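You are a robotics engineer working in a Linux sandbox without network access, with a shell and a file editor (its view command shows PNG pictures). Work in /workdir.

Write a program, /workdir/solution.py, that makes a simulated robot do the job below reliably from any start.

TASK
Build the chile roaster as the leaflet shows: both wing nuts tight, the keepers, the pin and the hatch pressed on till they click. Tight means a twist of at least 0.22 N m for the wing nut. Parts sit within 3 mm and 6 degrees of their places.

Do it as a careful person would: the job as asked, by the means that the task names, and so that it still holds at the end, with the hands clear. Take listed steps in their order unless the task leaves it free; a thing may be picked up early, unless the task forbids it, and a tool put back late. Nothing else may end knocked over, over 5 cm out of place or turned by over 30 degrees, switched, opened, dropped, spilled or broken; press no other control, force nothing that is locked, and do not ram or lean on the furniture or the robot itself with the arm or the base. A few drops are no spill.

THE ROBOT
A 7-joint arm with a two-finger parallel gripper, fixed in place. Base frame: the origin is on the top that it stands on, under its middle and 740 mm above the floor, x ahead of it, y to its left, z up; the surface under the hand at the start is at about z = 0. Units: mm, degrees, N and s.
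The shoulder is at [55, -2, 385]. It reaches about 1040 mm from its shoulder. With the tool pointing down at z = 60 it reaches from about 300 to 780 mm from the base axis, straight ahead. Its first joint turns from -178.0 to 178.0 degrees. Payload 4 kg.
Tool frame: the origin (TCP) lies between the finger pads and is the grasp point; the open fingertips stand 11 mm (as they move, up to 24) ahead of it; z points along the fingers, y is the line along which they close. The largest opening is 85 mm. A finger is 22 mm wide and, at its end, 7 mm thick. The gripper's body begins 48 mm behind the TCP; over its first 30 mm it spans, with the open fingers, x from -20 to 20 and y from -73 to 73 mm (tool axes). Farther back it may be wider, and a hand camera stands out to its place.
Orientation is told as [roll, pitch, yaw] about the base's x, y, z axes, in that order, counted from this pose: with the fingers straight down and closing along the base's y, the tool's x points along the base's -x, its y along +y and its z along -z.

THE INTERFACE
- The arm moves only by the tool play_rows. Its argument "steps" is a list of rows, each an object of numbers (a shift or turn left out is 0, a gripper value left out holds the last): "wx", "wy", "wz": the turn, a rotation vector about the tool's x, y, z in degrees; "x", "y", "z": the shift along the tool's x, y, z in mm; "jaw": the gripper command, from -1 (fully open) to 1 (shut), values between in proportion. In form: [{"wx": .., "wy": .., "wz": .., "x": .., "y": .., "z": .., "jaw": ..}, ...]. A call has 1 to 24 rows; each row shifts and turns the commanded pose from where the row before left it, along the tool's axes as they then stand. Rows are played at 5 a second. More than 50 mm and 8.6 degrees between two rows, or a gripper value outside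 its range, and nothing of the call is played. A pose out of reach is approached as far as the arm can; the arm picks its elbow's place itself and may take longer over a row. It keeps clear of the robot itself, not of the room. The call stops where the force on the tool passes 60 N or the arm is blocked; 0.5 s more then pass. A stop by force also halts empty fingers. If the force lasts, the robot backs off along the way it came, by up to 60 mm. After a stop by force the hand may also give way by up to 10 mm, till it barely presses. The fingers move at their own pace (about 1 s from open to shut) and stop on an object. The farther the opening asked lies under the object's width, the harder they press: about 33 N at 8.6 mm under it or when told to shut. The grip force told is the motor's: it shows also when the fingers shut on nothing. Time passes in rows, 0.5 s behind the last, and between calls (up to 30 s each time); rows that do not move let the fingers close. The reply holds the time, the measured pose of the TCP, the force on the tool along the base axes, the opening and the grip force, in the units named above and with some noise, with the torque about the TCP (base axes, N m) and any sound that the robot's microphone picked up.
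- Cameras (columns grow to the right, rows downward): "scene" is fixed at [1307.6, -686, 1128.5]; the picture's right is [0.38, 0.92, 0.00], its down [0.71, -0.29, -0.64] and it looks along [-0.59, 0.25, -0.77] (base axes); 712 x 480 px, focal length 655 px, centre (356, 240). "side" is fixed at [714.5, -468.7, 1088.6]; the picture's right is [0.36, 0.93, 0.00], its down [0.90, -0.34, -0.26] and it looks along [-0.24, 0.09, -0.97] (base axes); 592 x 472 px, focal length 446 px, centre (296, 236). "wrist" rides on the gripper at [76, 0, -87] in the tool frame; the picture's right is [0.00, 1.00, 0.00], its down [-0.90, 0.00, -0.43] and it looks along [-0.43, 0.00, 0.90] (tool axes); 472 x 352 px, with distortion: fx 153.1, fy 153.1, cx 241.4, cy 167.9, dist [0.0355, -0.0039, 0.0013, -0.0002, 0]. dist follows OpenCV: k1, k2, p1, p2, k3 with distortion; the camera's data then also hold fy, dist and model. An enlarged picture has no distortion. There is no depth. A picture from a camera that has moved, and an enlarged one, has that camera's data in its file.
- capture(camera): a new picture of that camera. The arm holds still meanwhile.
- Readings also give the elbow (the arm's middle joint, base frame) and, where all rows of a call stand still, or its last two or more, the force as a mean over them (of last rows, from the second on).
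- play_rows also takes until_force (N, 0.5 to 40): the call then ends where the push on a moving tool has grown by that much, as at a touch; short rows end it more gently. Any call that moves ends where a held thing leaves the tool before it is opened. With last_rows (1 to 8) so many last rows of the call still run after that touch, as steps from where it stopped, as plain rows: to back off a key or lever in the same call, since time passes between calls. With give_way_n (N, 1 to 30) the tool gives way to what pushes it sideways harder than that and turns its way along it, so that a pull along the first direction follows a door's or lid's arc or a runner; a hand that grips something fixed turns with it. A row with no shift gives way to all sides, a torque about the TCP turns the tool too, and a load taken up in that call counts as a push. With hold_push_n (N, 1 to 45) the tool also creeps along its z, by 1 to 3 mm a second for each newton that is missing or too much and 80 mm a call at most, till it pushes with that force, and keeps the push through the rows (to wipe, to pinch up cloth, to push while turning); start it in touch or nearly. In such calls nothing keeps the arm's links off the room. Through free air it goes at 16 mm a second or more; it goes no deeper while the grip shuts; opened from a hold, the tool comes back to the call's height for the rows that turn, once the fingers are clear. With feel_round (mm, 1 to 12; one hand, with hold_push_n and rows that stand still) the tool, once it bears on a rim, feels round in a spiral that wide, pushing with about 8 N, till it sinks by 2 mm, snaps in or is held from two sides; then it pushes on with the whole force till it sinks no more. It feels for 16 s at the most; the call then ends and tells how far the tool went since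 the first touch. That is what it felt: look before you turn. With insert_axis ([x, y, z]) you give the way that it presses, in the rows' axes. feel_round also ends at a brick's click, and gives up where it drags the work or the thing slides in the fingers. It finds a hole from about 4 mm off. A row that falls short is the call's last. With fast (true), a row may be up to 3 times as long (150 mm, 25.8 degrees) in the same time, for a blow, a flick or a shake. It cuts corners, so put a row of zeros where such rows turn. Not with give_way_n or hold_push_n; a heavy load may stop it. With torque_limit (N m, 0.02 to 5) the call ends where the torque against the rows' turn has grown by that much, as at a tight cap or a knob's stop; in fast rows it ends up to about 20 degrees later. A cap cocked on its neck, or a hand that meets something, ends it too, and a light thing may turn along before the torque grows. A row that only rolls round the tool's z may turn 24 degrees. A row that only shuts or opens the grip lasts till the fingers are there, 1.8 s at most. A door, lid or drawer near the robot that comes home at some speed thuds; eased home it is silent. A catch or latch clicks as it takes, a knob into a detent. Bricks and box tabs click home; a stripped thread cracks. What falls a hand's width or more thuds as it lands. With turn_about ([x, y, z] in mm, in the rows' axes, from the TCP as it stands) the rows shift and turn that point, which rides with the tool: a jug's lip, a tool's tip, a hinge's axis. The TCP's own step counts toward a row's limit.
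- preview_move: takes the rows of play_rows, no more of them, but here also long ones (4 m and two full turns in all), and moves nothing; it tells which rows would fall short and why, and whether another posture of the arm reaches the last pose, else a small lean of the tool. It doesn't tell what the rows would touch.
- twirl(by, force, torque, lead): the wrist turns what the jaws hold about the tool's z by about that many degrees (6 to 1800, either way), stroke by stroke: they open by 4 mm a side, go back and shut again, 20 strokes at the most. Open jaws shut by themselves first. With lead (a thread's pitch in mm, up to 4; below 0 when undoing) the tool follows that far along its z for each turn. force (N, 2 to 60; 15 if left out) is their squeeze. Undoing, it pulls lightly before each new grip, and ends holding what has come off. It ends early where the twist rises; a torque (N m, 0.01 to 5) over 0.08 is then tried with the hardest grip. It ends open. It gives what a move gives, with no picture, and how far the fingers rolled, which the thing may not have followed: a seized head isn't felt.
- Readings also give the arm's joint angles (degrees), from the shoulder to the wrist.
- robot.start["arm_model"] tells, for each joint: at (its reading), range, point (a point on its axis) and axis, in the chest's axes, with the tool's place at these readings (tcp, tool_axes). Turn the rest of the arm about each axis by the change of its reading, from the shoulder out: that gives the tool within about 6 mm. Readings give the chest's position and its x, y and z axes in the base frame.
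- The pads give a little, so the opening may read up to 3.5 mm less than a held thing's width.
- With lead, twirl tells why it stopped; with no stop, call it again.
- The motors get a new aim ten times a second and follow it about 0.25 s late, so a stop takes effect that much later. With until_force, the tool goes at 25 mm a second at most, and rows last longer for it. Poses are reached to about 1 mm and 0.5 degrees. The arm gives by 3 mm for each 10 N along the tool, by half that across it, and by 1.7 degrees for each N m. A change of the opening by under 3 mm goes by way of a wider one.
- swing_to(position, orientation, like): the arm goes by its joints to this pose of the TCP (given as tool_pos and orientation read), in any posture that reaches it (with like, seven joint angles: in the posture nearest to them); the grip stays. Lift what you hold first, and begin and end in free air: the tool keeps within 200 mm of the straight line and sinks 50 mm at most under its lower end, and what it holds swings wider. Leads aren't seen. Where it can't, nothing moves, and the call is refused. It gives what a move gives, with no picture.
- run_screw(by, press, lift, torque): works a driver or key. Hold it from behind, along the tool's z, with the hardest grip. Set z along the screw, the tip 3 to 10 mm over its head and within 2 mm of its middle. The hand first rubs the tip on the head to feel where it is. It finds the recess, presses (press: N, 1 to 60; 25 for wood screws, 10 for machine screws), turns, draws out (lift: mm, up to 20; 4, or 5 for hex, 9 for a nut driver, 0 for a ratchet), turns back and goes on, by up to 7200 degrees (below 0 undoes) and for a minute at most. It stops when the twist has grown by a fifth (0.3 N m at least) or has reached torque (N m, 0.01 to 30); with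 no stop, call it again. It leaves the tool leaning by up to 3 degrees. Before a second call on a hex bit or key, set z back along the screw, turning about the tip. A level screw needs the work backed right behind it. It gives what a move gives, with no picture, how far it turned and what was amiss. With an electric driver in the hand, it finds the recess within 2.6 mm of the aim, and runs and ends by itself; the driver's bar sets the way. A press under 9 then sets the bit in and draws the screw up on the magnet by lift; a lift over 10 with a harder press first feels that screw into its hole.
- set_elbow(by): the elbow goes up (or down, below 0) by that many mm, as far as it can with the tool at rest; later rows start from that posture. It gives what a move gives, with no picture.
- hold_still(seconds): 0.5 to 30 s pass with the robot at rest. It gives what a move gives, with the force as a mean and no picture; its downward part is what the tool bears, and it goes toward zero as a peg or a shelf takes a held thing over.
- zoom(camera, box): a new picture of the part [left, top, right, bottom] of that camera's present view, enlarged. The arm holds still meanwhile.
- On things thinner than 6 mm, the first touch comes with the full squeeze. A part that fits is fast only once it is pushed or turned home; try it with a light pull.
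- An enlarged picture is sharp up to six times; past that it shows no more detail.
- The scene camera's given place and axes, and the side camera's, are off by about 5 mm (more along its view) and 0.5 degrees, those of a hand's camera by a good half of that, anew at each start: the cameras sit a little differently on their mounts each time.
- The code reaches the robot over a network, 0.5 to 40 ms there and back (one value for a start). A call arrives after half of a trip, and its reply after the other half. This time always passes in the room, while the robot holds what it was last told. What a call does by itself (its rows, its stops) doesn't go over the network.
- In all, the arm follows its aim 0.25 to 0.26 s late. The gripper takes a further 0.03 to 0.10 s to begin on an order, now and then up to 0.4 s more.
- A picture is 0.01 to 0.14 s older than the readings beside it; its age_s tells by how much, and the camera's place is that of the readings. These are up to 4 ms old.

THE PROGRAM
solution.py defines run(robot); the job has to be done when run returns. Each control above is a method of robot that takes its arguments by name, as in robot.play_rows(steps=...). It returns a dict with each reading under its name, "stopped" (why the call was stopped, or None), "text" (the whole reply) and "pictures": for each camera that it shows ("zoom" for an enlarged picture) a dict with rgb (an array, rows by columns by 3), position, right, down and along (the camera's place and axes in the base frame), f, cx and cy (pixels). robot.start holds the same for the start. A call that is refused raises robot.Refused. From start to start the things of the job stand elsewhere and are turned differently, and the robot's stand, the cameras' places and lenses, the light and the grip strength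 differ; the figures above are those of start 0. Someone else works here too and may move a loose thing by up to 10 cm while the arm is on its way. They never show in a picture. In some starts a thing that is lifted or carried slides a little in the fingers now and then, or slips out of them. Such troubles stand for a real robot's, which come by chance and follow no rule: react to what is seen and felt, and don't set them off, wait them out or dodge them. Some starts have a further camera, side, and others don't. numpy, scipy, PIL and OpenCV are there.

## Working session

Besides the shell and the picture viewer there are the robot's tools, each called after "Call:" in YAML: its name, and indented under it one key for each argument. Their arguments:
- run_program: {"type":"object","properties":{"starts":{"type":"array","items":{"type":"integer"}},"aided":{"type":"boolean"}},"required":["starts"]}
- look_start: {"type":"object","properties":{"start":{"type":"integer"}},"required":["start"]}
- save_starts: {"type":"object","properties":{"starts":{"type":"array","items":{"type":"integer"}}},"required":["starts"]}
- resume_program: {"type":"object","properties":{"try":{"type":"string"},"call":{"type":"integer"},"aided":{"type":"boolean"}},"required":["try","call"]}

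Start 0 reads:
time: 0.0
tool_pos: [253.2, -466.1, 275.5]
orientation: [0.0, 0.0, 0.1]
ft_force: [0.6, 0.5, -0.6]
wrist_torque: [-0.03, -0.01, 0.01]
width: 85.0
finger_force: 0.1
joint angles: [-64.7, 33.0, 4.7, 86.1, -2.9, 61.0, -109.9]
elbow: [154.3, -210.3, 737.7]
chest position: [-0.1, 0.1, 384.8]
chest axes: [[1.0, 0.0004, 0.0], [-0.0004, 1.0, 0.0], [0.0, 0.0, 1.0]]
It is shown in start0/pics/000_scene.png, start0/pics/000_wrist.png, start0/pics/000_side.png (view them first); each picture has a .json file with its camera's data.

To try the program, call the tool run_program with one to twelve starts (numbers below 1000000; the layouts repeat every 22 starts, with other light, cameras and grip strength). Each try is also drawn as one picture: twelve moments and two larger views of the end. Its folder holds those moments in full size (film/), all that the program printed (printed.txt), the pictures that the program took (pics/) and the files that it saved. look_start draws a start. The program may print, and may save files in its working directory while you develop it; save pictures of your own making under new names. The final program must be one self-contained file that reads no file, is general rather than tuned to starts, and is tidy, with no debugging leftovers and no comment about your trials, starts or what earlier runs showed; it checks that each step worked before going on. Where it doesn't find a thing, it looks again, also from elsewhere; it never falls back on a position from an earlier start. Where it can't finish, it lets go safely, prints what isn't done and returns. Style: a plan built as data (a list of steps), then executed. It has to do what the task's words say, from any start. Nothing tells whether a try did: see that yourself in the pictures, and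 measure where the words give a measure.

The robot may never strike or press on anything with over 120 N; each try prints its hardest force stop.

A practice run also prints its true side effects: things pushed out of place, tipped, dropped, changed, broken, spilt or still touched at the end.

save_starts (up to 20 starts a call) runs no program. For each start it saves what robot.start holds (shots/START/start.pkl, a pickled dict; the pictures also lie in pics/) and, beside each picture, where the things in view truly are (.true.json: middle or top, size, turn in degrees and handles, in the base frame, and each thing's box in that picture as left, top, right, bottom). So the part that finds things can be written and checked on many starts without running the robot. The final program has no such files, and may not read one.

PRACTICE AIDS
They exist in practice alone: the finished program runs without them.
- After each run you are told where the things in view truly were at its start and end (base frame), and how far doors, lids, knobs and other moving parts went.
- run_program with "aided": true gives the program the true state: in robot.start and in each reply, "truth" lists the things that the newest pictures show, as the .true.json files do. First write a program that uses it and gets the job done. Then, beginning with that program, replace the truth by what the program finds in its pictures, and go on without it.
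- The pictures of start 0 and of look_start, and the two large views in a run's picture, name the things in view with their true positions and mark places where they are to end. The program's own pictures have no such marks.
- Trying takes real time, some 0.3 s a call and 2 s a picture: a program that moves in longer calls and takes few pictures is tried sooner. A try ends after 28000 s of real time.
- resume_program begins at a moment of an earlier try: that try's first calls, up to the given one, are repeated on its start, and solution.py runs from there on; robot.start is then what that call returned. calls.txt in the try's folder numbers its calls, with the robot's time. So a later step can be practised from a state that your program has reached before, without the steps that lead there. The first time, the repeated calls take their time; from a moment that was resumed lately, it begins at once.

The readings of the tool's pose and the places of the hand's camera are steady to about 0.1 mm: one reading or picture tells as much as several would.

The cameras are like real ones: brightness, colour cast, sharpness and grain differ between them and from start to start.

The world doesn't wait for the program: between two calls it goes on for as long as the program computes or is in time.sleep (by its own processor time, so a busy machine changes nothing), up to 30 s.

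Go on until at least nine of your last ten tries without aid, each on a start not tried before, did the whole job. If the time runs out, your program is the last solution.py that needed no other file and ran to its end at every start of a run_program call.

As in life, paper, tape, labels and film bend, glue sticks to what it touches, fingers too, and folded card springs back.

```bash
cd /workdir; ls -laR . | head -50; cat start0/pics/*.json; nproc; free -g; python3 -c "import cv2, scipy, numpy; print(cv2.__version__, scipy.__version__, numpy.__version__)"; pip list 2>/dev/null
```

```text
.:
total 16
drwxr-xr-x  4 agent agent 4096 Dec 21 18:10 .
drwxr-xr-x 22 root  root  4096 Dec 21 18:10 ..
drwxr-xr-x  2 agent agent 4096 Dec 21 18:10 pics
drwxr-xr-x  3 agent agent 4096 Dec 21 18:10 start0

./pics:
total 8
drwxr-xr-x 2 agent agent 4096 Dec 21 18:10 .
drwxr-xr-x 4 agent agent 4096 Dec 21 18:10 ..

./start0:
total 12
drwxr-xr-x 3 agent agent 4096 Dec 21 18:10 .
drwxr-xr-x 4 agent agent 4096 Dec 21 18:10 ..
drwxr-xr-x 2 agent agent 4096 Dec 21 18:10 pics

./start0/pics:
total 1156
drwxr-xr-x 2 agent agent   4096 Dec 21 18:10 .
drwxr-xr-x 3 agent agent   4096 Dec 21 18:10 ..
-rw-r--r-- 1 agent agent    197 Jan  1  1970 000_scene.json
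-rw-r--r-- 1 agent agent 500939 Jan  1  1970 000_scene.png
-rw-r--r-- 1 agent agent    195 Jan  1  1970 000_side.json
-rw-r--r-- 1 agent agent 426757 Jan  1  1970 000_side.png
-rw-r--r-- 1 agent agent    273 Jan  1  1970 000_wrist.json
-rw-r--r-- 1 agent agent 229036 Jan  1  1970 000_wrist.png
{"position": [1307.6, -686.0, 1128.5], "right": [0.3834, 0.9236, 0.0], "down": [0.7096, -0.2946, -0.6401], "along": [-0.5912, 0.2454, -0.7683], "f": 654.8, "cx": 356.0, "cy": 240.0, "age_s": 0.033}{"position": [714.5, -468.7, 1088.6], "right": [0.3563, 0.9344, 0.0], "down": [0.9034, -0.3445, -0.2554], "along": [-0.2386, 0.091, -0.9668], "f": 445.7, "cx": 296.0, "cy": 236.0, "age_s": 0.035}{"position": [176.4, -466.6, 362.3], "right": [-0.0027, 1.0, -0.0006], "down": [0.9025, 0.0027, 0.4305], "along": [0.4305, 0.0006, -0.9025], "f": 153.1, "cx": 241.4, "cy": 167.9, "fy": 153.1, "dist": [0.0355, -0.0039, 0.0013, -0.0002, 0], "model": "radial", "age_s": 0.047}2
               total        used        free      shared  buff/cache   available
Mem:               3           0           3           0           0           3
Swap:              0           0           0
4.12.0 1.16.1 2.3.5
```

View /workdir/start0/pics/000_scene.png

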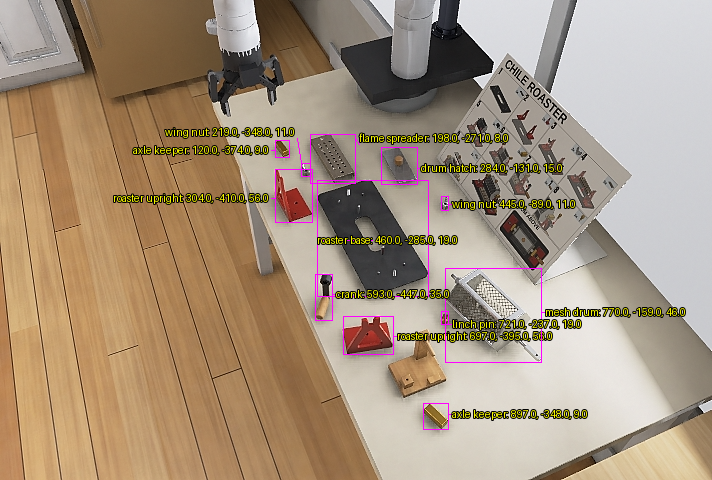

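View /workdir/start0/pics/000_wrist.png

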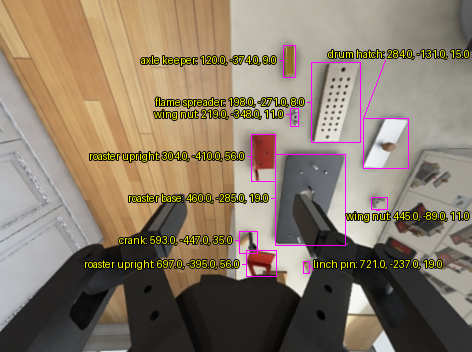

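View /workdir/start0/pics/000_side.png

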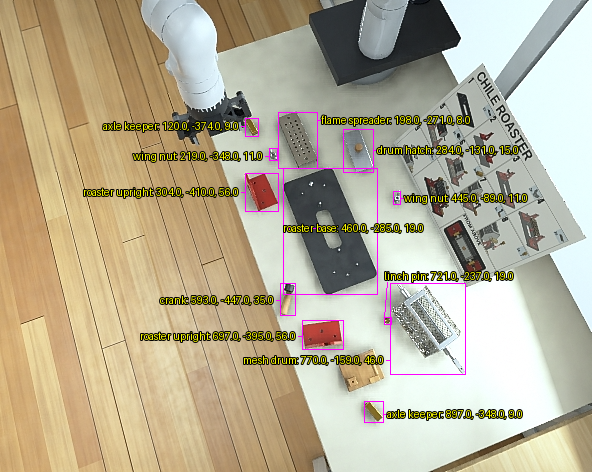

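Call:
save_starts:
  starts: [0,1,2,3,4,5,6,7,8,9,10,11,12,13,14,15,16,17,18,19]

```text
shots/0: start.pkl, pics/000_scene.true.json, pics/000_wrist.true.json, pics/000_side.true.json
shots/1: start.pkl, pics/000_scene.true.json, pics/000_wrist.true.json, pics/000_side.true.json
shots/2: start.pkl, pics/000_scene.true.json, pics/000_wrist.true.json, pics/000_side.true.json
shots/3: start.pkl, pics/000_scene.true.json, pics/000_wrist.true.json, pics/000_side.true.json
shots/4: start.pkl, pics/000_scene.true.json, pics/000_wrist.true.json, pics/000_side.true.json
shots/5: start.pkl, pics/000_scene.true.json, pics/000_wrist.true.json, pics/000_side.true.json
shots/6: start.pkl, pics/000_scene.true.json, pics/000_wrist.true.json, pics/000_side.true.json
shots/7: start.pkl, pics/000_scene.true.json, pics/000_wrist.true.json, pics/000_side.true.json
shots/8: start.pkl, pics/000_scene.true.json, pics/000_wrist.true.json, pics/000_side.true.json
shots/9: start.pkl, pics/000_scene.true.json, pics/000_wrist.true.json, pics/000_side.true.json
shots/10: start.pkl, pics/000_scene.true.json, pics/000_wrist.true.json, pics/000_side.true.json
shots/11: start.pkl, pics/000_scene.true.json, pics/000_wrist.true.json, pics/000_side.true.json
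shots/12: start.pkl, pics/000_scene.true.json, pics/000_wrist.true.json, pics/000_side.true.json
shots/13: start.pkl, pics/000_scene.true.json, pics/000_wrist.true.json, pics/000_side.true.json
shots/14: start.pkl, pics/000_scene.true.json, pics/000_wrist.true.json, pics/000_side.true.json
shots/15: start.pkl, pics/000_scene.true.json, pics/000_wrist.true.json, pics/000_side.true.json
shots/16: start.pkl, pics/000_scene.true.json, pics/000_wrist.true.json, pics/000_side.true.json
shots/17: start.pkl, pics/000_scene.true.json, pics/000_wrist.true.json, pics/000_side.true.json
shots/18: start.pkl, pics/000_scene.true.json, pics/000_wrist.true.json, pics/000_side.true.json
shots/19: start.pkl, pics/000_scene.true.json, pics/000_wrist.true.json, pics/000_side.true.json
```

```bash
cd /workdir; cat > solution.py <<'EOF'
import numpy as np
from PIL import Image
def run(robot):
    print(robot.start.keys())
    for k,v in robot.start.items():
        if k!='pictures': print(k, v)
    def z(cam,box,name):
        r=robot.zoom(camera=cam,box=box)
        p=r['pictures']['zoom']
        print(name,{k:v for k,v in p.items() if k!='rgb'},p['rgb'].shape, r['time'])
        Image.fromarray(p['rgb']).save(name+'.png')
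    z('scene',[430,45,640,290],'leaf')
    z('scene',[460,50,570,150],'leaf1')
    z('scene',[510,100,635,210],'leaf2')
    z('scene',[435,110,545,210],'leaf3')
    z('scene',[480,170,600,285],'leaf4')
    z('scene',[265,125,385,230],'p1')
    z('scene',[310,175,435,295],'p2')
    z('scene',[305,265,405,360],'p3')
    z('scene',[430,260,550,370],'p4')
    z('scene',[375,320,475,435],'p5')
    z('scene',[370,135,460,215],'p6')
EOF
```

```text
(no output)
```

Call:
run_program:
  starts: [0]
  aided: true

```text
start 0: the program crashed; ended at 0 s after 1 calls; force stops 0; side effects: none; picture: runs/002_start0/film.png
truly, at the start (base frame, mm): roaster base middle [460.0, -285.0, 19.0], turned 0.0 degrees; roaster upright middle [697.0, -395.0, 56.0], turned 167.0 degrees; roaster upright middle [304.0, -410.0, 56.0], turned 93.0 degrees; flame spreader middle [198.0, -271.0, 8.0], turned 1.0 degrees; mesh drum middle [770.0, -159.0, 46.0], turned 13.0 degrees; crank middle [593.0, -447.0, 35.0], turned -37.0 degrees; wing nut middle [445.0, -89.0, 11.0], turned 143.0 degrees; axle keeper middle [897.0, -348.0, 9.0], turned -70.0 degrees; wing nut middle [219.0, -348.0, 11.0], turned -169.0 degrees; axle keeper middle [120.0, -374.0, 9.0], turned -82.0 degrees; drum hatch middle [284.0, -131.0, 15.0], turned -4.0 degrees; linch pin middle [721.0, -237.0, 19.0], turned -150.0 degrees
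truly, at the end (base frame, mm): roaster base middle [460.0, -285.0, 19.0], turned 0.0 degrees; roaster upright middle [697.0, -395.0, 56.0], turned 167.0 degrees; roaster upright middle [304.0, -410.0, 56.0], turned 93.0 degrees; flame spreader middle [198.0, -271.0, 8.0], turned 1.0 degrees; mesh drum middle [770.0, -159.0, 46.0], turned 13.0 degrees; crank middle [593.0, -447.0, 35.0], turned -37.0 degrees; wing nut middle [445.0, -89.0, 11.0], turned 143.0 degrees; axle keeper middle [897.0, -348.0, 9.0], turned -70.0 degrees; wing nut middle [219.0, -348.0, 11.0], turned -169.0 degrees; axle keeper middle [120.0, -374.0, 9.0], turned -82.0 degrees; drum hatch middle [284.0, -131.0, 15.0], turned -4.0 degrees; linch pin middle [721.0, -237.0, 19.0], turned -150.0 degrees
[198.0, -271.0, 8.0], 'size': [150.0, 54.0, 16.0], 'yaw': 1.0, 'tilt': 0, 'foot_top_z': [0.0, 16.0]}, {'name': 'mesh drum', 'centre': [770.0, -159.0, 46.0], 'size': [243.0, 106.0, 92.0], 'yaw': 13.0, 'tilt': 0, 'foot_top_z': [0.0, 92.0]}, {'name': 'crank', 'centre': [593.0, -447.0, 35.0], 'size': [66.0, 22.0, 71.0], 'yaw': -37.0, 'tilt': 1, 'foot_top_z': [-1.0, 72.0]}, {'name': 'wing nut', 'centre': [445.0, -89.0, 11.0], 'size': [36.0, 15.0, 22.0], 'yaw': 143.0, 'tilt': 0, 'foot_top_z': [0.0, 22.0]}, {'name': 'axle keeper', 'centre': [897.0, -348.0, 9.0], 'size': [16.0, 44.0, 17.0], 'yaw': -70.0, 'tilt': 0, 'foot_top_z': [0.0, 17.0]}, {'name': 'wing nut', 'centre': [219.0, -348.0, 11.0], 'size': [36.0, 15.0, 22.0], 'yaw': -169.0, 'tilt': 0, 'foot_top_z': [0.0, 22.0]}, {'name': 'axle keeper', 'centre': [120.0, -374.0, 9.0], 'size': [16.0, 44.0, 17.0], 'yaw': -82.0, 'tilt': 0, 'foot_top_z': [0.0, 17.0]}, {'name': 'drum hatch', 'centre': [284.0, -131.0, 15.0], 'size': [116.0, 48.0, 30.0], 'yaw': -4.0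, 'tilt': 0, 'foot_top_z': [0.0, 30.0]}, {'name': 'linch pin', 'centre': [721.0, -237.0, 19.0], 'size': [14.0, 14.0, 37.0], 'yaw': -150.0, 'tilt': 180, 'foot_top_z': [0.0, 37.0]}]
arm_model {'at': [-64.73, 33.0, 4.7, 86.07, -2.92, 61.02, -109.88], 'range': [[-175.0, 175.0], [-126.0, 126.0], [-175.0, 175.0], [2.0, 145.0], [-175.0, 175.0], [-117.0, 117.0], [-175.0, 175.0]], 'point': [[60.0, 0.0, -128.3], [55.1, -2.3, 0.0], [98.3, -108.6, 176.5], [153.1, -209.9, 352.6], [221.2, -379.1, 251.4], [252.9, -466.2, 200.2], [253.1, -466.2, 32.7]], 'axis': [[0.0, 0.0, 1.0], [0.9043, 0.4269, 0.0], [-0.2325, 0.4925, -0.8387], [0.9306, 0.3633, -0.0446], [-0.298, 0.8227, 0.4841], [0.9402, 0.3406, 0.0], [-0.0002, 0.0004, 1.0]], 'slides': [False, False, False, False, False, False, False], 'tcp': [253.1, -466.2, -109.3], 'tool_axes': [[-1.0, -0.0005, -0.0002], [-0.0005, 1.0, -0.0004], [0.0002, -0.0004, -1.0]]}
Traceback (most recent call last):
  File "solution.py", line 12, in run
    z('scene',[430,45,640,290],'leaf')
    ~^^^^^^^^^^^^^^^^^^^^^^^^^^^^^^^^^
  File "solution.py", line 10, in z
    print(name,{k:v for k,v in p.items() if k!='rgb'},p['rgb'].shape, r['time'])
                                                                      ~^^^^^^^^
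KeyError: 'time'
```

```bash
cd /workdir; cat runs/002_start0/printed.txt | cut -c1-3000; ls -R runs/002_start0; cat shots/0/pics/000_scene.true.json; sed -i "s/, r\['time'\])/)/" solution.py
```

```text
dict_keys(['stopped', 'text', 'time', 'tool_pos', 'orientation', 'ft_force', 'wrist_torque', 'width', 'finger_force', 'joint angles', 'elbow', 'chest position', 'chest axes', 'truth', 'pictures', 'arm_model'])
stopped None
text time: 0.0
tool_pos: [253.2, -466.1, 275.5]
orientation: [0.0, 0.0, 0.1]
ft_force: [0.6, 0.5, -0.6]
wrist_torque: [-0.03, -0.01, 0.01]
width: 85.0
finger_force: 0.1
joint angles: [-64.7, 33.0, 4.7, 86.1, -2.9, 61.0, -109.9]
elbow: [154.3, -210.3, 737.7]
chest position: [-0.1, 0.1, 384.8]
chest axes: [[1.0, 0.0004, 0.0], [-0.0004, 1.0, 0.0], [0.0, 0.0, 1.0]]
time 0.0
tool_pos [253.2, -466.1, 275.5]
orientation [0.0, 0.0, 0.1]
ft_force [0.6, 0.5, -0.6]
wrist_torque [-0.03, -0.01, 0.01]
width 85.0
finger_force 0.1
joint angles [-64.7, 33.0, 4.7, 86.1, -2.9, 61.0, -109.9]
elbow [154.3, -210.3, 737.7]
chest position [-0.1, 0.1, 384.8]
chest axes [[1.0, 0.0004, 0.0], [-0.0004, 1.0, 0.0], [0.0, 0.0, 1.0]]
truth [{'name': 'roaster base', 'centre': [460.0, -285.0, 19.0], 'size': [310.0, 140.0, 38.0], 'yaw': 0.0, 'tilt': 0, 'foot_top_z': [0.0, 38.0]}, {'name': 'roaster upright', 'centre': [697.0, -395.0, 56.0], 'size': [56.0, 90.0, 112.0], 'yaw': 167.0, 'tilt': 0, 'foot_top_z': [0.0, 112.0]}, {'name': 'roaster upright', 'centre': [304.0, -410.0, 56.0], 'size': [56.0, 90.0, 112.0], 'yaw': 93.0, 'tilt': 0, 'foot_top_z': [0.0, 112.0]}, {'name': 'flame spreader', 'centre': [198.0, -271.0, 8.0], 'size': [150.0, 54.0, 16.0], 'yaw': 1.0, 'tilt': 0, 'foot_top_z': [0.0, 16.0]}, {'name': 'mesh drum', 'centre': [770.0, -159.0, 46.0], 'size': [243.0, 106.0, 92.0], 'yaw':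 13.0, 'tilt': 0, 'foot_top_z': [0.0, 92.0]}, {'name': 'crank', 'centre': [593.0, -447.0, 35.0], 'size': [66.0, 22.0, 71.0], 'yaw': -37.0, 'tilt': 1, 'foot_top_z': [-1.0, 72.0]}, {'name': 'wing nut', 'centre': [445.0, -89.0, 11.0], 'size': [36.0, 15.0, 22.0], 'yaw': 143.0, 'tilt': 0, 'foot_top_z': [0.0, 22.0]}, {'name': 'axle keeper', 'centre': [897.0, -348.0, 9.0], 'size': [16.0, 44.0, 17.0], 'yaw': -70.0, 'tilt': 0, 'foot_top_z': [0.0, 17.0]}, {'name': 'wing nut', 'centre': [219.0, -348.0, 11.0], 'size': [36.0, 15.0, 22.0], 'yaw': -169.0, 'tilt': 0, 'foot_top_z': [0.0, 22.0]}, {'name': 'axle keeper', 'centre': [120.0, -374.0, 9.0], 'size': [16.0, 44.0, 17.0], 'yaw': -82.0, 'tilt': 0, 'foot_top_z': [0.0, 17.0]}, {'name': 'drum hatch', 'centre': [284.0, -131.0, 15.0], 'size': [116.0, 48.0, 30.0], 'yaw': -4.0, 'tilt': 0, 'foot_top_z': [0.0, 30.0]}, {'name': 'linch pin', 'centre': [721.0, -237.0, 19.0], 'size': [14.0, 14.0, 37.0], 'yaw': -150.0, 'tilt': 180, 'foot_top_z': [0.0, 37.0]}]
arm_model {'at': [-64.73, 33.0, 4.7, 86.07, -2.92, 61.02, -109.88], 'range': [[-175.0, 175.0], [-126.0, 126.0], [-175.0, 175.0], [2.0, 145.0], [-175.0, 175.0], [-117.0, 117.0], [-175.0, 175.0]], 'point': [[60.0, 0.0, -128.3], [55.1, -2.3, 0.0], [98.3, -108.6, 176.5], [153.1, -209.9, 352.6], [221.2, -379.1, 251.4], [252.9, -466.2, 200.2], [253.1, -466.2, 32.7]], 'axis': [[0.0, 0.0, 1.0], [0.9043, 0.4269, 0.0], [-0.2325, 0.4925, -0.8387], [0.9306, 0.3633, -0.0446], [-0.298, 0.8227, 0.4841], [0.9402, 0.3406, 0.0], [-0.0002, 0.0004, 1.0]], 'slides': [False, False, False, False, False, False, False], 'tcp': [253.1, -466.2, -109.3], 'tool_axes': [[-1.0, -0.0005, -0.0002], [-0.0005, 1.0, -0.0004], [0.0002, -0.0004, -1.0]]}
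Traceback (most recent call last):
  File "solution.py", line 12, in run
    z('scene',[430,45,640,290],'leaf')
    ~^^^^^^^^^^^^^^^^^^^^^^^^^^^^^^^^^
  File "solution.py", line 10, in z
    print(name,{k:v for k,v in p.items() if k!='rgb'},p['rgb'].shape, r['time'])
                                                                      ~^^^^^^^^
KeyError: 'time'
runs/002_start0:
calls.txt
film
film.png
pics
printed.txt
solution.py

runs/002_start0/film:
00_0s.png
01_0s.png
02_0s.png
03_0s.png
04_0s.png
05_0s.png
06_0s.png
07_0s.png
08_0s.png
09_0s.png
10_0s.png
11_0s.png

runs/002_start0/pics:
000_scene.json
000_scene.png
000_side.json
000_side.png
000_wrist.json
000_wrist.png
001_zoom.json
001_zoom.png
{"time_s": 0.0, "things": [{"name": "roaster base", "centre": [460.0, -285.0, 19.0], "size": [310.0, 140.0, 38.0], "yaw": 0.0, "tilt": 0, "foot_top_z": [0.0, 38.0], "box": [317, 180, 428, 296]}, {"name": "roaster upright", "centre": [697.0, -395.0, 56.0], "size": [56.0, 90.0, 112.0], "yaw": 167.0, "tilt": 0, "foot_top_z": [0.0, 112.0], "box": [343, 316, 393, 354]}, {"name": "roaster upright", "centre": [304.0, -410.0, 56.0], "size": [56.0, 90.0, 112.0], "yaw": 93.0, "tilt": 0, "foot_top_z": [0.0, 112.0], "box": [275, 169, 312, 222]}, {"name": "flame spreader", "centre": [198.0, -271.0, 8.0], "size": [150.0, 54.0, 16.0], "yaw": 1.0, "tilt": 0, "foot_top_z": [0.0, 16.0], "box": [310, 134, 355, 183]}, {"name": "mesh drum", "centre": [770.0, -159.0, 46.0], "size": [243.0, 106.0, 92.0], "yaw": 13.0, "tilt": 0, "foot_top_z": [0.0, 92.0], "box": [445, 268, 541, 362]}, {"name": "crank", "centre": [593.0, -447.0, 35.0], "size": [66.0, 22.0, 71.0], "yaw": -37.0, "tilt": 1, "foot_top_z": [-1.0, 72.0], "box": [315, 274, 332, 320]}, {"name": "wing nut", "centre": [445.0, -89.0, 11.0],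 "size": [36.0, 15.0, 22.0], "yaw": 143.0, "tilt": 0, "foot_top_z": [0.0, 22.0], "box": [441, 196, 448, 210]}, {"name": "axle keeper", "centre": [897.0, -348.0, 9.0], "size": [16.0, 44.0, 17.0], "yaw": -70.0, "tilt": 0, "foot_top_z": [0.0, 17.0], "box": [423, 403, 448, 429]}, {"name": "wing nut", "centre": [219.0, -348.0, 11.0], "size": [36.0, 15.0, 22.0], "yaw": -169.0, "tilt": 0, "foot_top_z": [0.0, 22.0], "box": [301, 163, 310, 176]}, {"name": "axle keeper", "centre": [120.0, -374.0, 9.0], "size": [16.0, 44.0, 17.0], "yaw": -82.0, "tilt": 0, "foot_top_z": [0.0, 17.0], "box": [275, 140, 289, 157]}, {"name": "drum hatch", "centre": [284.0, -131.0, 15.0], "size": [116.0, 48.0, 30.0], "yaw": -4.0, "tilt": 0, "foot_top_z": [0.0, 30.0], "box": [381, 147, 417, 184]}, {"name": "linch pin", "centre": [721.0, -237.0, 19.0], "size": [14.0, 14.0, 37.0], "yaw": -150.0, "tilt": 180, "foot_top_z": [0.0, 37.0], "box": [441, 311, 448, 324]}]}
```

Call:
run_program:
  starts: [0]
  aided: true

```text
start 0: the program ran to its end; ended at 3 s after 11 calls; force stops 0; side effects: none; picture: runs/003_start0/film.png
truly, at the start (base frame, mm): roaster base middle [460.0, -285.0, 19.0], turned 0.0 degrees; roaster upright middle [697.0, -395.0, 56.0], turned 167.0 degrees; roaster upright middle [304.0, -410.0, 56.0], turned 93.0 degrees; flame spreader middle [198.0, -271.0, 8.0], turned 1.0 degrees; mesh drum middle [770.0, -159.0, 46.0], turned 13.0 degrees; crank middle [593.0, -447.0, 35.0], turned -37.0 degrees; wing nut middle [445.0, -89.0, 11.0], turned 143.0 degrees; axle keeper middle [897.0, -348.0, 9.0], turned -70.0 degrees; wing nut middle [219.0, -348.0, 11.0], turned -169.0 degrees; axle keeper middle [120.0, -374.0, 9.0], turned -82.0 degrees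; drum hatch middle [284.0, -131.0, 15.0], turned -4.0 degrees; linch pin middle [721.0, -237.0, 19.0], turned -150.0 degrees
truly, at the end (base frame, mm): roaster base middle [460.0, -285.0, 19.0], turned 0.0 degrees; roaster upright middle [697.0, -395.0, 56.0], turned 167.0 degrees; roaster upright middle [304.0, -410.0, 56.0], turned 93.0 degrees; flame spreader middle [198.0, -271.0, 8.0], turned 1.0 degrees; mesh drum middle [770.0, -159.0, 46.0], turned 13.0 degrees; crank middle [593.0, -447.0, 35.0], turned -37.0 degrees; wing nut middle [445.0, -89.0, 11.0], turned 143.0 degrees; axle keeper middle [897.0, -348.0, 9.0], turned -70.0 degrees; wing nut middle [219.0, -348.0, 11.0], turned -169.0 degrees; axle keeper middle [120.0, -374.0, 9.0], turned -82.0 degrees; drum hatch middle [284.0, -131.0, 15.0], turned -4.0 degrees; linch pin middle [721.0, -237.0, 19.0], turned -150.0 degrees
 {'position': array([1307.6, -686. , 1128.5]), 'right': array([0.3834, 0.9236, 0.    ]), 'down': array([ 0.7096, -0.2946, -0.6401]), 'along': array([-0.5912,  0.2454, -0.7683]), 'f': 3143.1, 'cx': -407.2, 'cy': 912.0, 'age_s': 0.056} (480, 712, 3)
leaf2 {'position': array([1307.6, -686. , 1128.5]), 'right': array([0.3834, 0.9236, 0.    ]), 'down': array([ 0.7096, -0.2946, -0.6401]), 'along': array([-0.5912,  0.2454, -0.7683]), 'f': 2857.4, 'cx': -588.7, 'cy': 610.9, 'age_s': 0.043} (480, 712, 3)
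leaf3 {'position': array([1307.6, -686. , 1128.5]), 'right': array([0.3834, 0.9236, 0.    ]), 'down': array([ 0.7096, -0.2946, -0.6401]), 'along': array([-0.5912,  0.2454, -0.7683]), 'f': 3143.1, 'cx': -287.2, 'cy': 624.0, 'age_s': 0.05} (480, 712, 3)
leaf4 {'position': array([1307.6, -686. , 1128.5]), 'right': array([0.3834, 0.9236, 0.    ]), 'down': array([ 0.7096, -0.2946, -0.6401]), 'along': array([-0.5912,  0.2454, -0.7683]), 'f': 2733.2, 'cx': -412.0, 'cy': 292.2, 'age_s': 0.056} (480, 712, 3)
p1 {'position': array([1307.6, -686. , 1128.5]), 'right': array([0.3834, 0.9236, 0.    ]), 'down': array([ 0.7096, -0.2946, -0.6401]), 'along': array([-0.5912,  0.2454, -0.7683]), 'f': 2993.5, 'cx': 497.7, 'cy': 525.7, 'age_s': 0.046} (480, 712, 3)
p2 {'position': array([1307.6, -686. , 1128.5]), 'right': array([0.3834, 0.9236, 0.    ]), 'down': array([ 0.7096, -0.2946, -0.6401]), 'along': array([-0.5912,  0.2454, -0.7683]), 'f': 2619.3, 'cx': 290.0, 'cy': 260.0, 'age_s': 0.056} (480, 712, 3)
p3 {'position': array([1307.6, -686. , 1128.5]), 'right': array([0.3834, 0.9236, 0.    ]), 'down': array([ 0.7096, -0.2946, -0.6401]), 'along': array([-0.5912,  0.2454, -0.7683]), 'f': 3308.6, 'cx': 361.1, 'cy': -126.3, 'age_s': 0.033} (480, 712, 3)
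p4 {'position': array([1307.6, -686. , 1128.5]), 'right': array([0.3834, 0.9236, 0.    ]), 'down': array([ 0.7096, -0.2946, -0.6401]), 'along': array([-0.5912,  0.2454, -0.7683]), 'f': 2857.4, 'cx': -228.7, 'cy': -87.3, 'age_s': 0.043} (480, 712, 3)
p5 {'position': array([1307.6, -686. , 1128.5]), 'right': array([0.3834, 0.9236, 0.    ]), 'down': array([ 0.7096, -0.2946, -0.6401]), 'along': array([-0.5912,  0.2454, -0.7683]), 'f': 2733.2, 'cx': 68.0, 'cy': -333.9, 'age_s': 0.053} (480, 712, 3)
p6 {'position': array([1307.6, -686. , 1128.5]), 'right': array([0.3834, 0.9236, 0.    ]), 'down': array([ 0.7096, -0.2946, -0.6401]), 'along': array([-0.5912,  0.2454, -0.7683]), 'f': 3928.9, 'cx': 2.0, 'cy': 630.0, 'age_s': 0.056} (480, 712, 3)
```

```bash
cd /workdir; ls . runs/003_start0 runs/003_start0/pics; cat runs/003_start0/calls.txt
```

```text
.:
pics
runs
shots
solution.py
start0

runs/003_start0:
calls.txt
film
film.png
leaf.png
leaf1.png
leaf2.png
leaf3.png
leaf4.png
p1.png
p2.png
p3.png
p4.png
p5.png
p6.png
pics
printed.txt
solution.py

runs/003_start0/pics:
000_scene.json
000_scene.png
000_side.json
000_side.png
000_wrist.json
000_wrist.png
001_zoom.json
001_zoom.png
002_zoom.json
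002_zoom.png
003_zoom.json
003_zoom.png
004_zoom.json
004_zoom.png
005_zoom.json
005_zoom.png
006_zoom.json
006_zoom.png
007_zoom.json
007_zoom.png
008_zoom.json
008_zoom.png
009_zoom.json
009_zoom.png
010_zoom.json
010_zoom.png
011_zoom.json
011_zoom.png
1 0.1 s zoom
2 0.4 s zoom
3 0.7 s zoom
4 1.1 s zoom
5 1.3 s zoom
6 1.6 s zoom
7 1.9 s zoom
8 2.2 s zoom
9 2.6 s zoom
10 2.9 s zoom
11 3.3 s zoom
```

View /workdir/runs/003_start0/leaf.png

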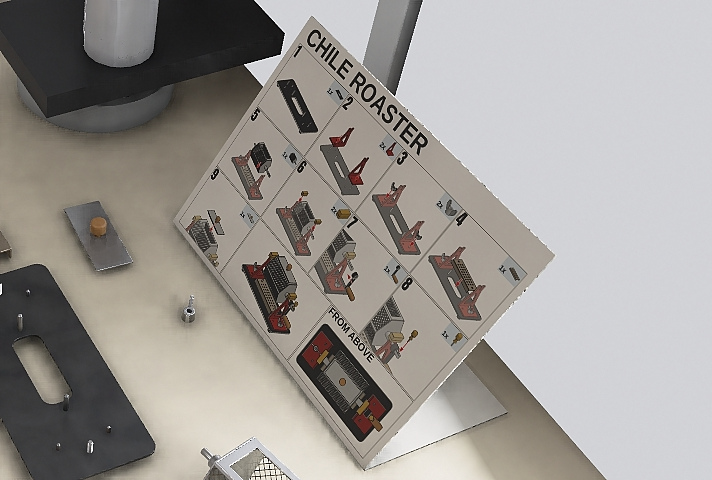

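View /workdir/runs/003_start0/film.png

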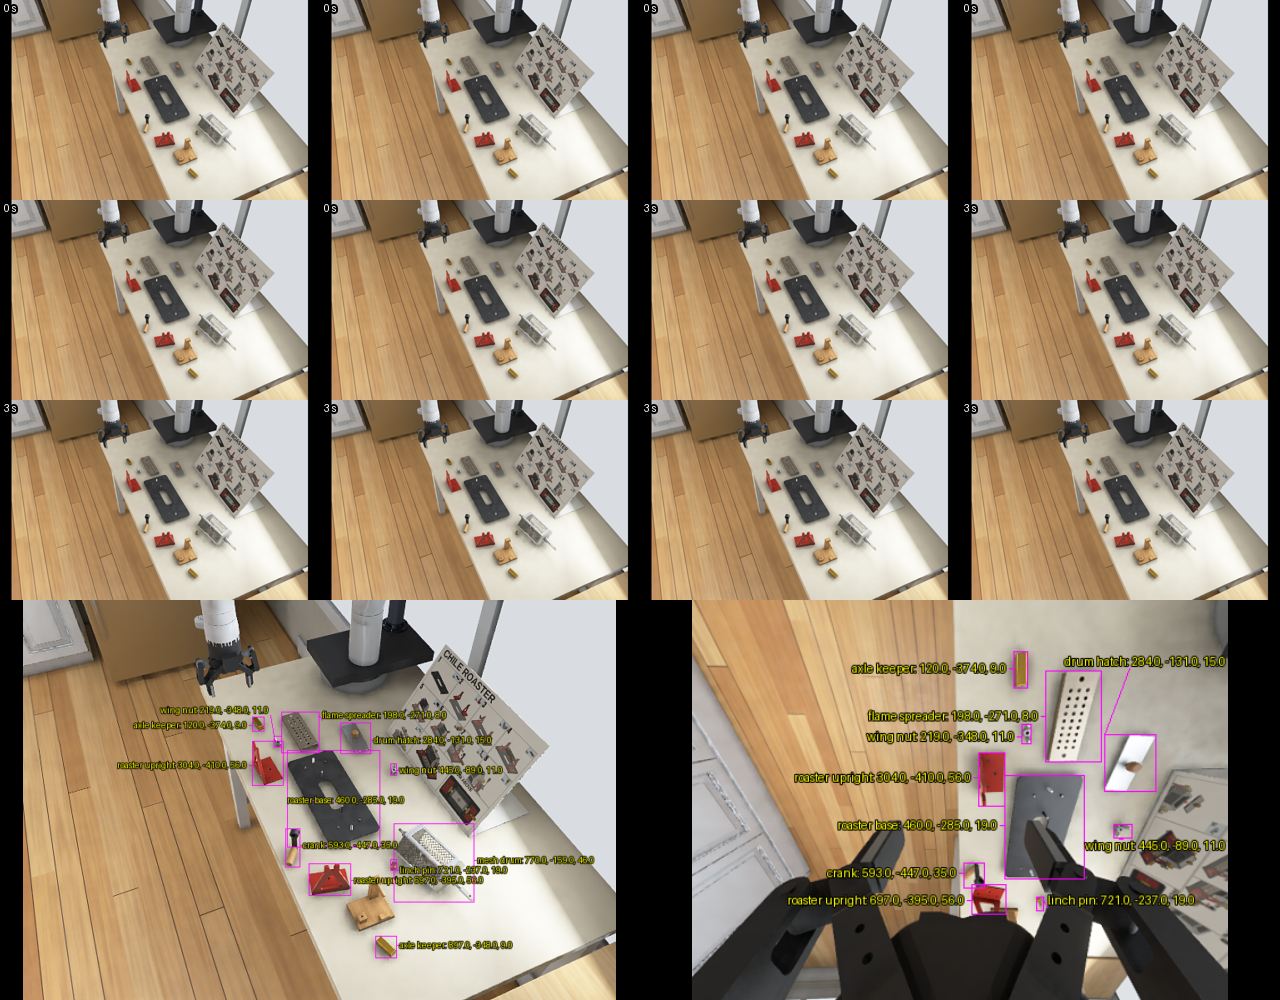

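```bash
cd /workdir; python3 -c "
from PIL import Image
d='runs/003_start0/'
for o,ns in (('/tmp/a.png',['p1','p2','p3','p4']),('/tmp/b.png',['p5','p6','leaf3','leaf4'])):
    im=Image.new('RGB',(1424,960))
    for i,n in enumerate(ns): im.paste(Image.open(d+n+'.png'),((i%2)*712,(i//2)*480))
    im.save(o)
ims=Image.new('RGB',(712*4//2,480*5//2))
for i in range(20): ims.paste(Image.open(f'shots/{i}/pics/000_scene.png').resize((356,240)),((i%4)*356,(i//4)*240))
ims.save('/tmp/c.png')
"
```

```text
(no output)
```

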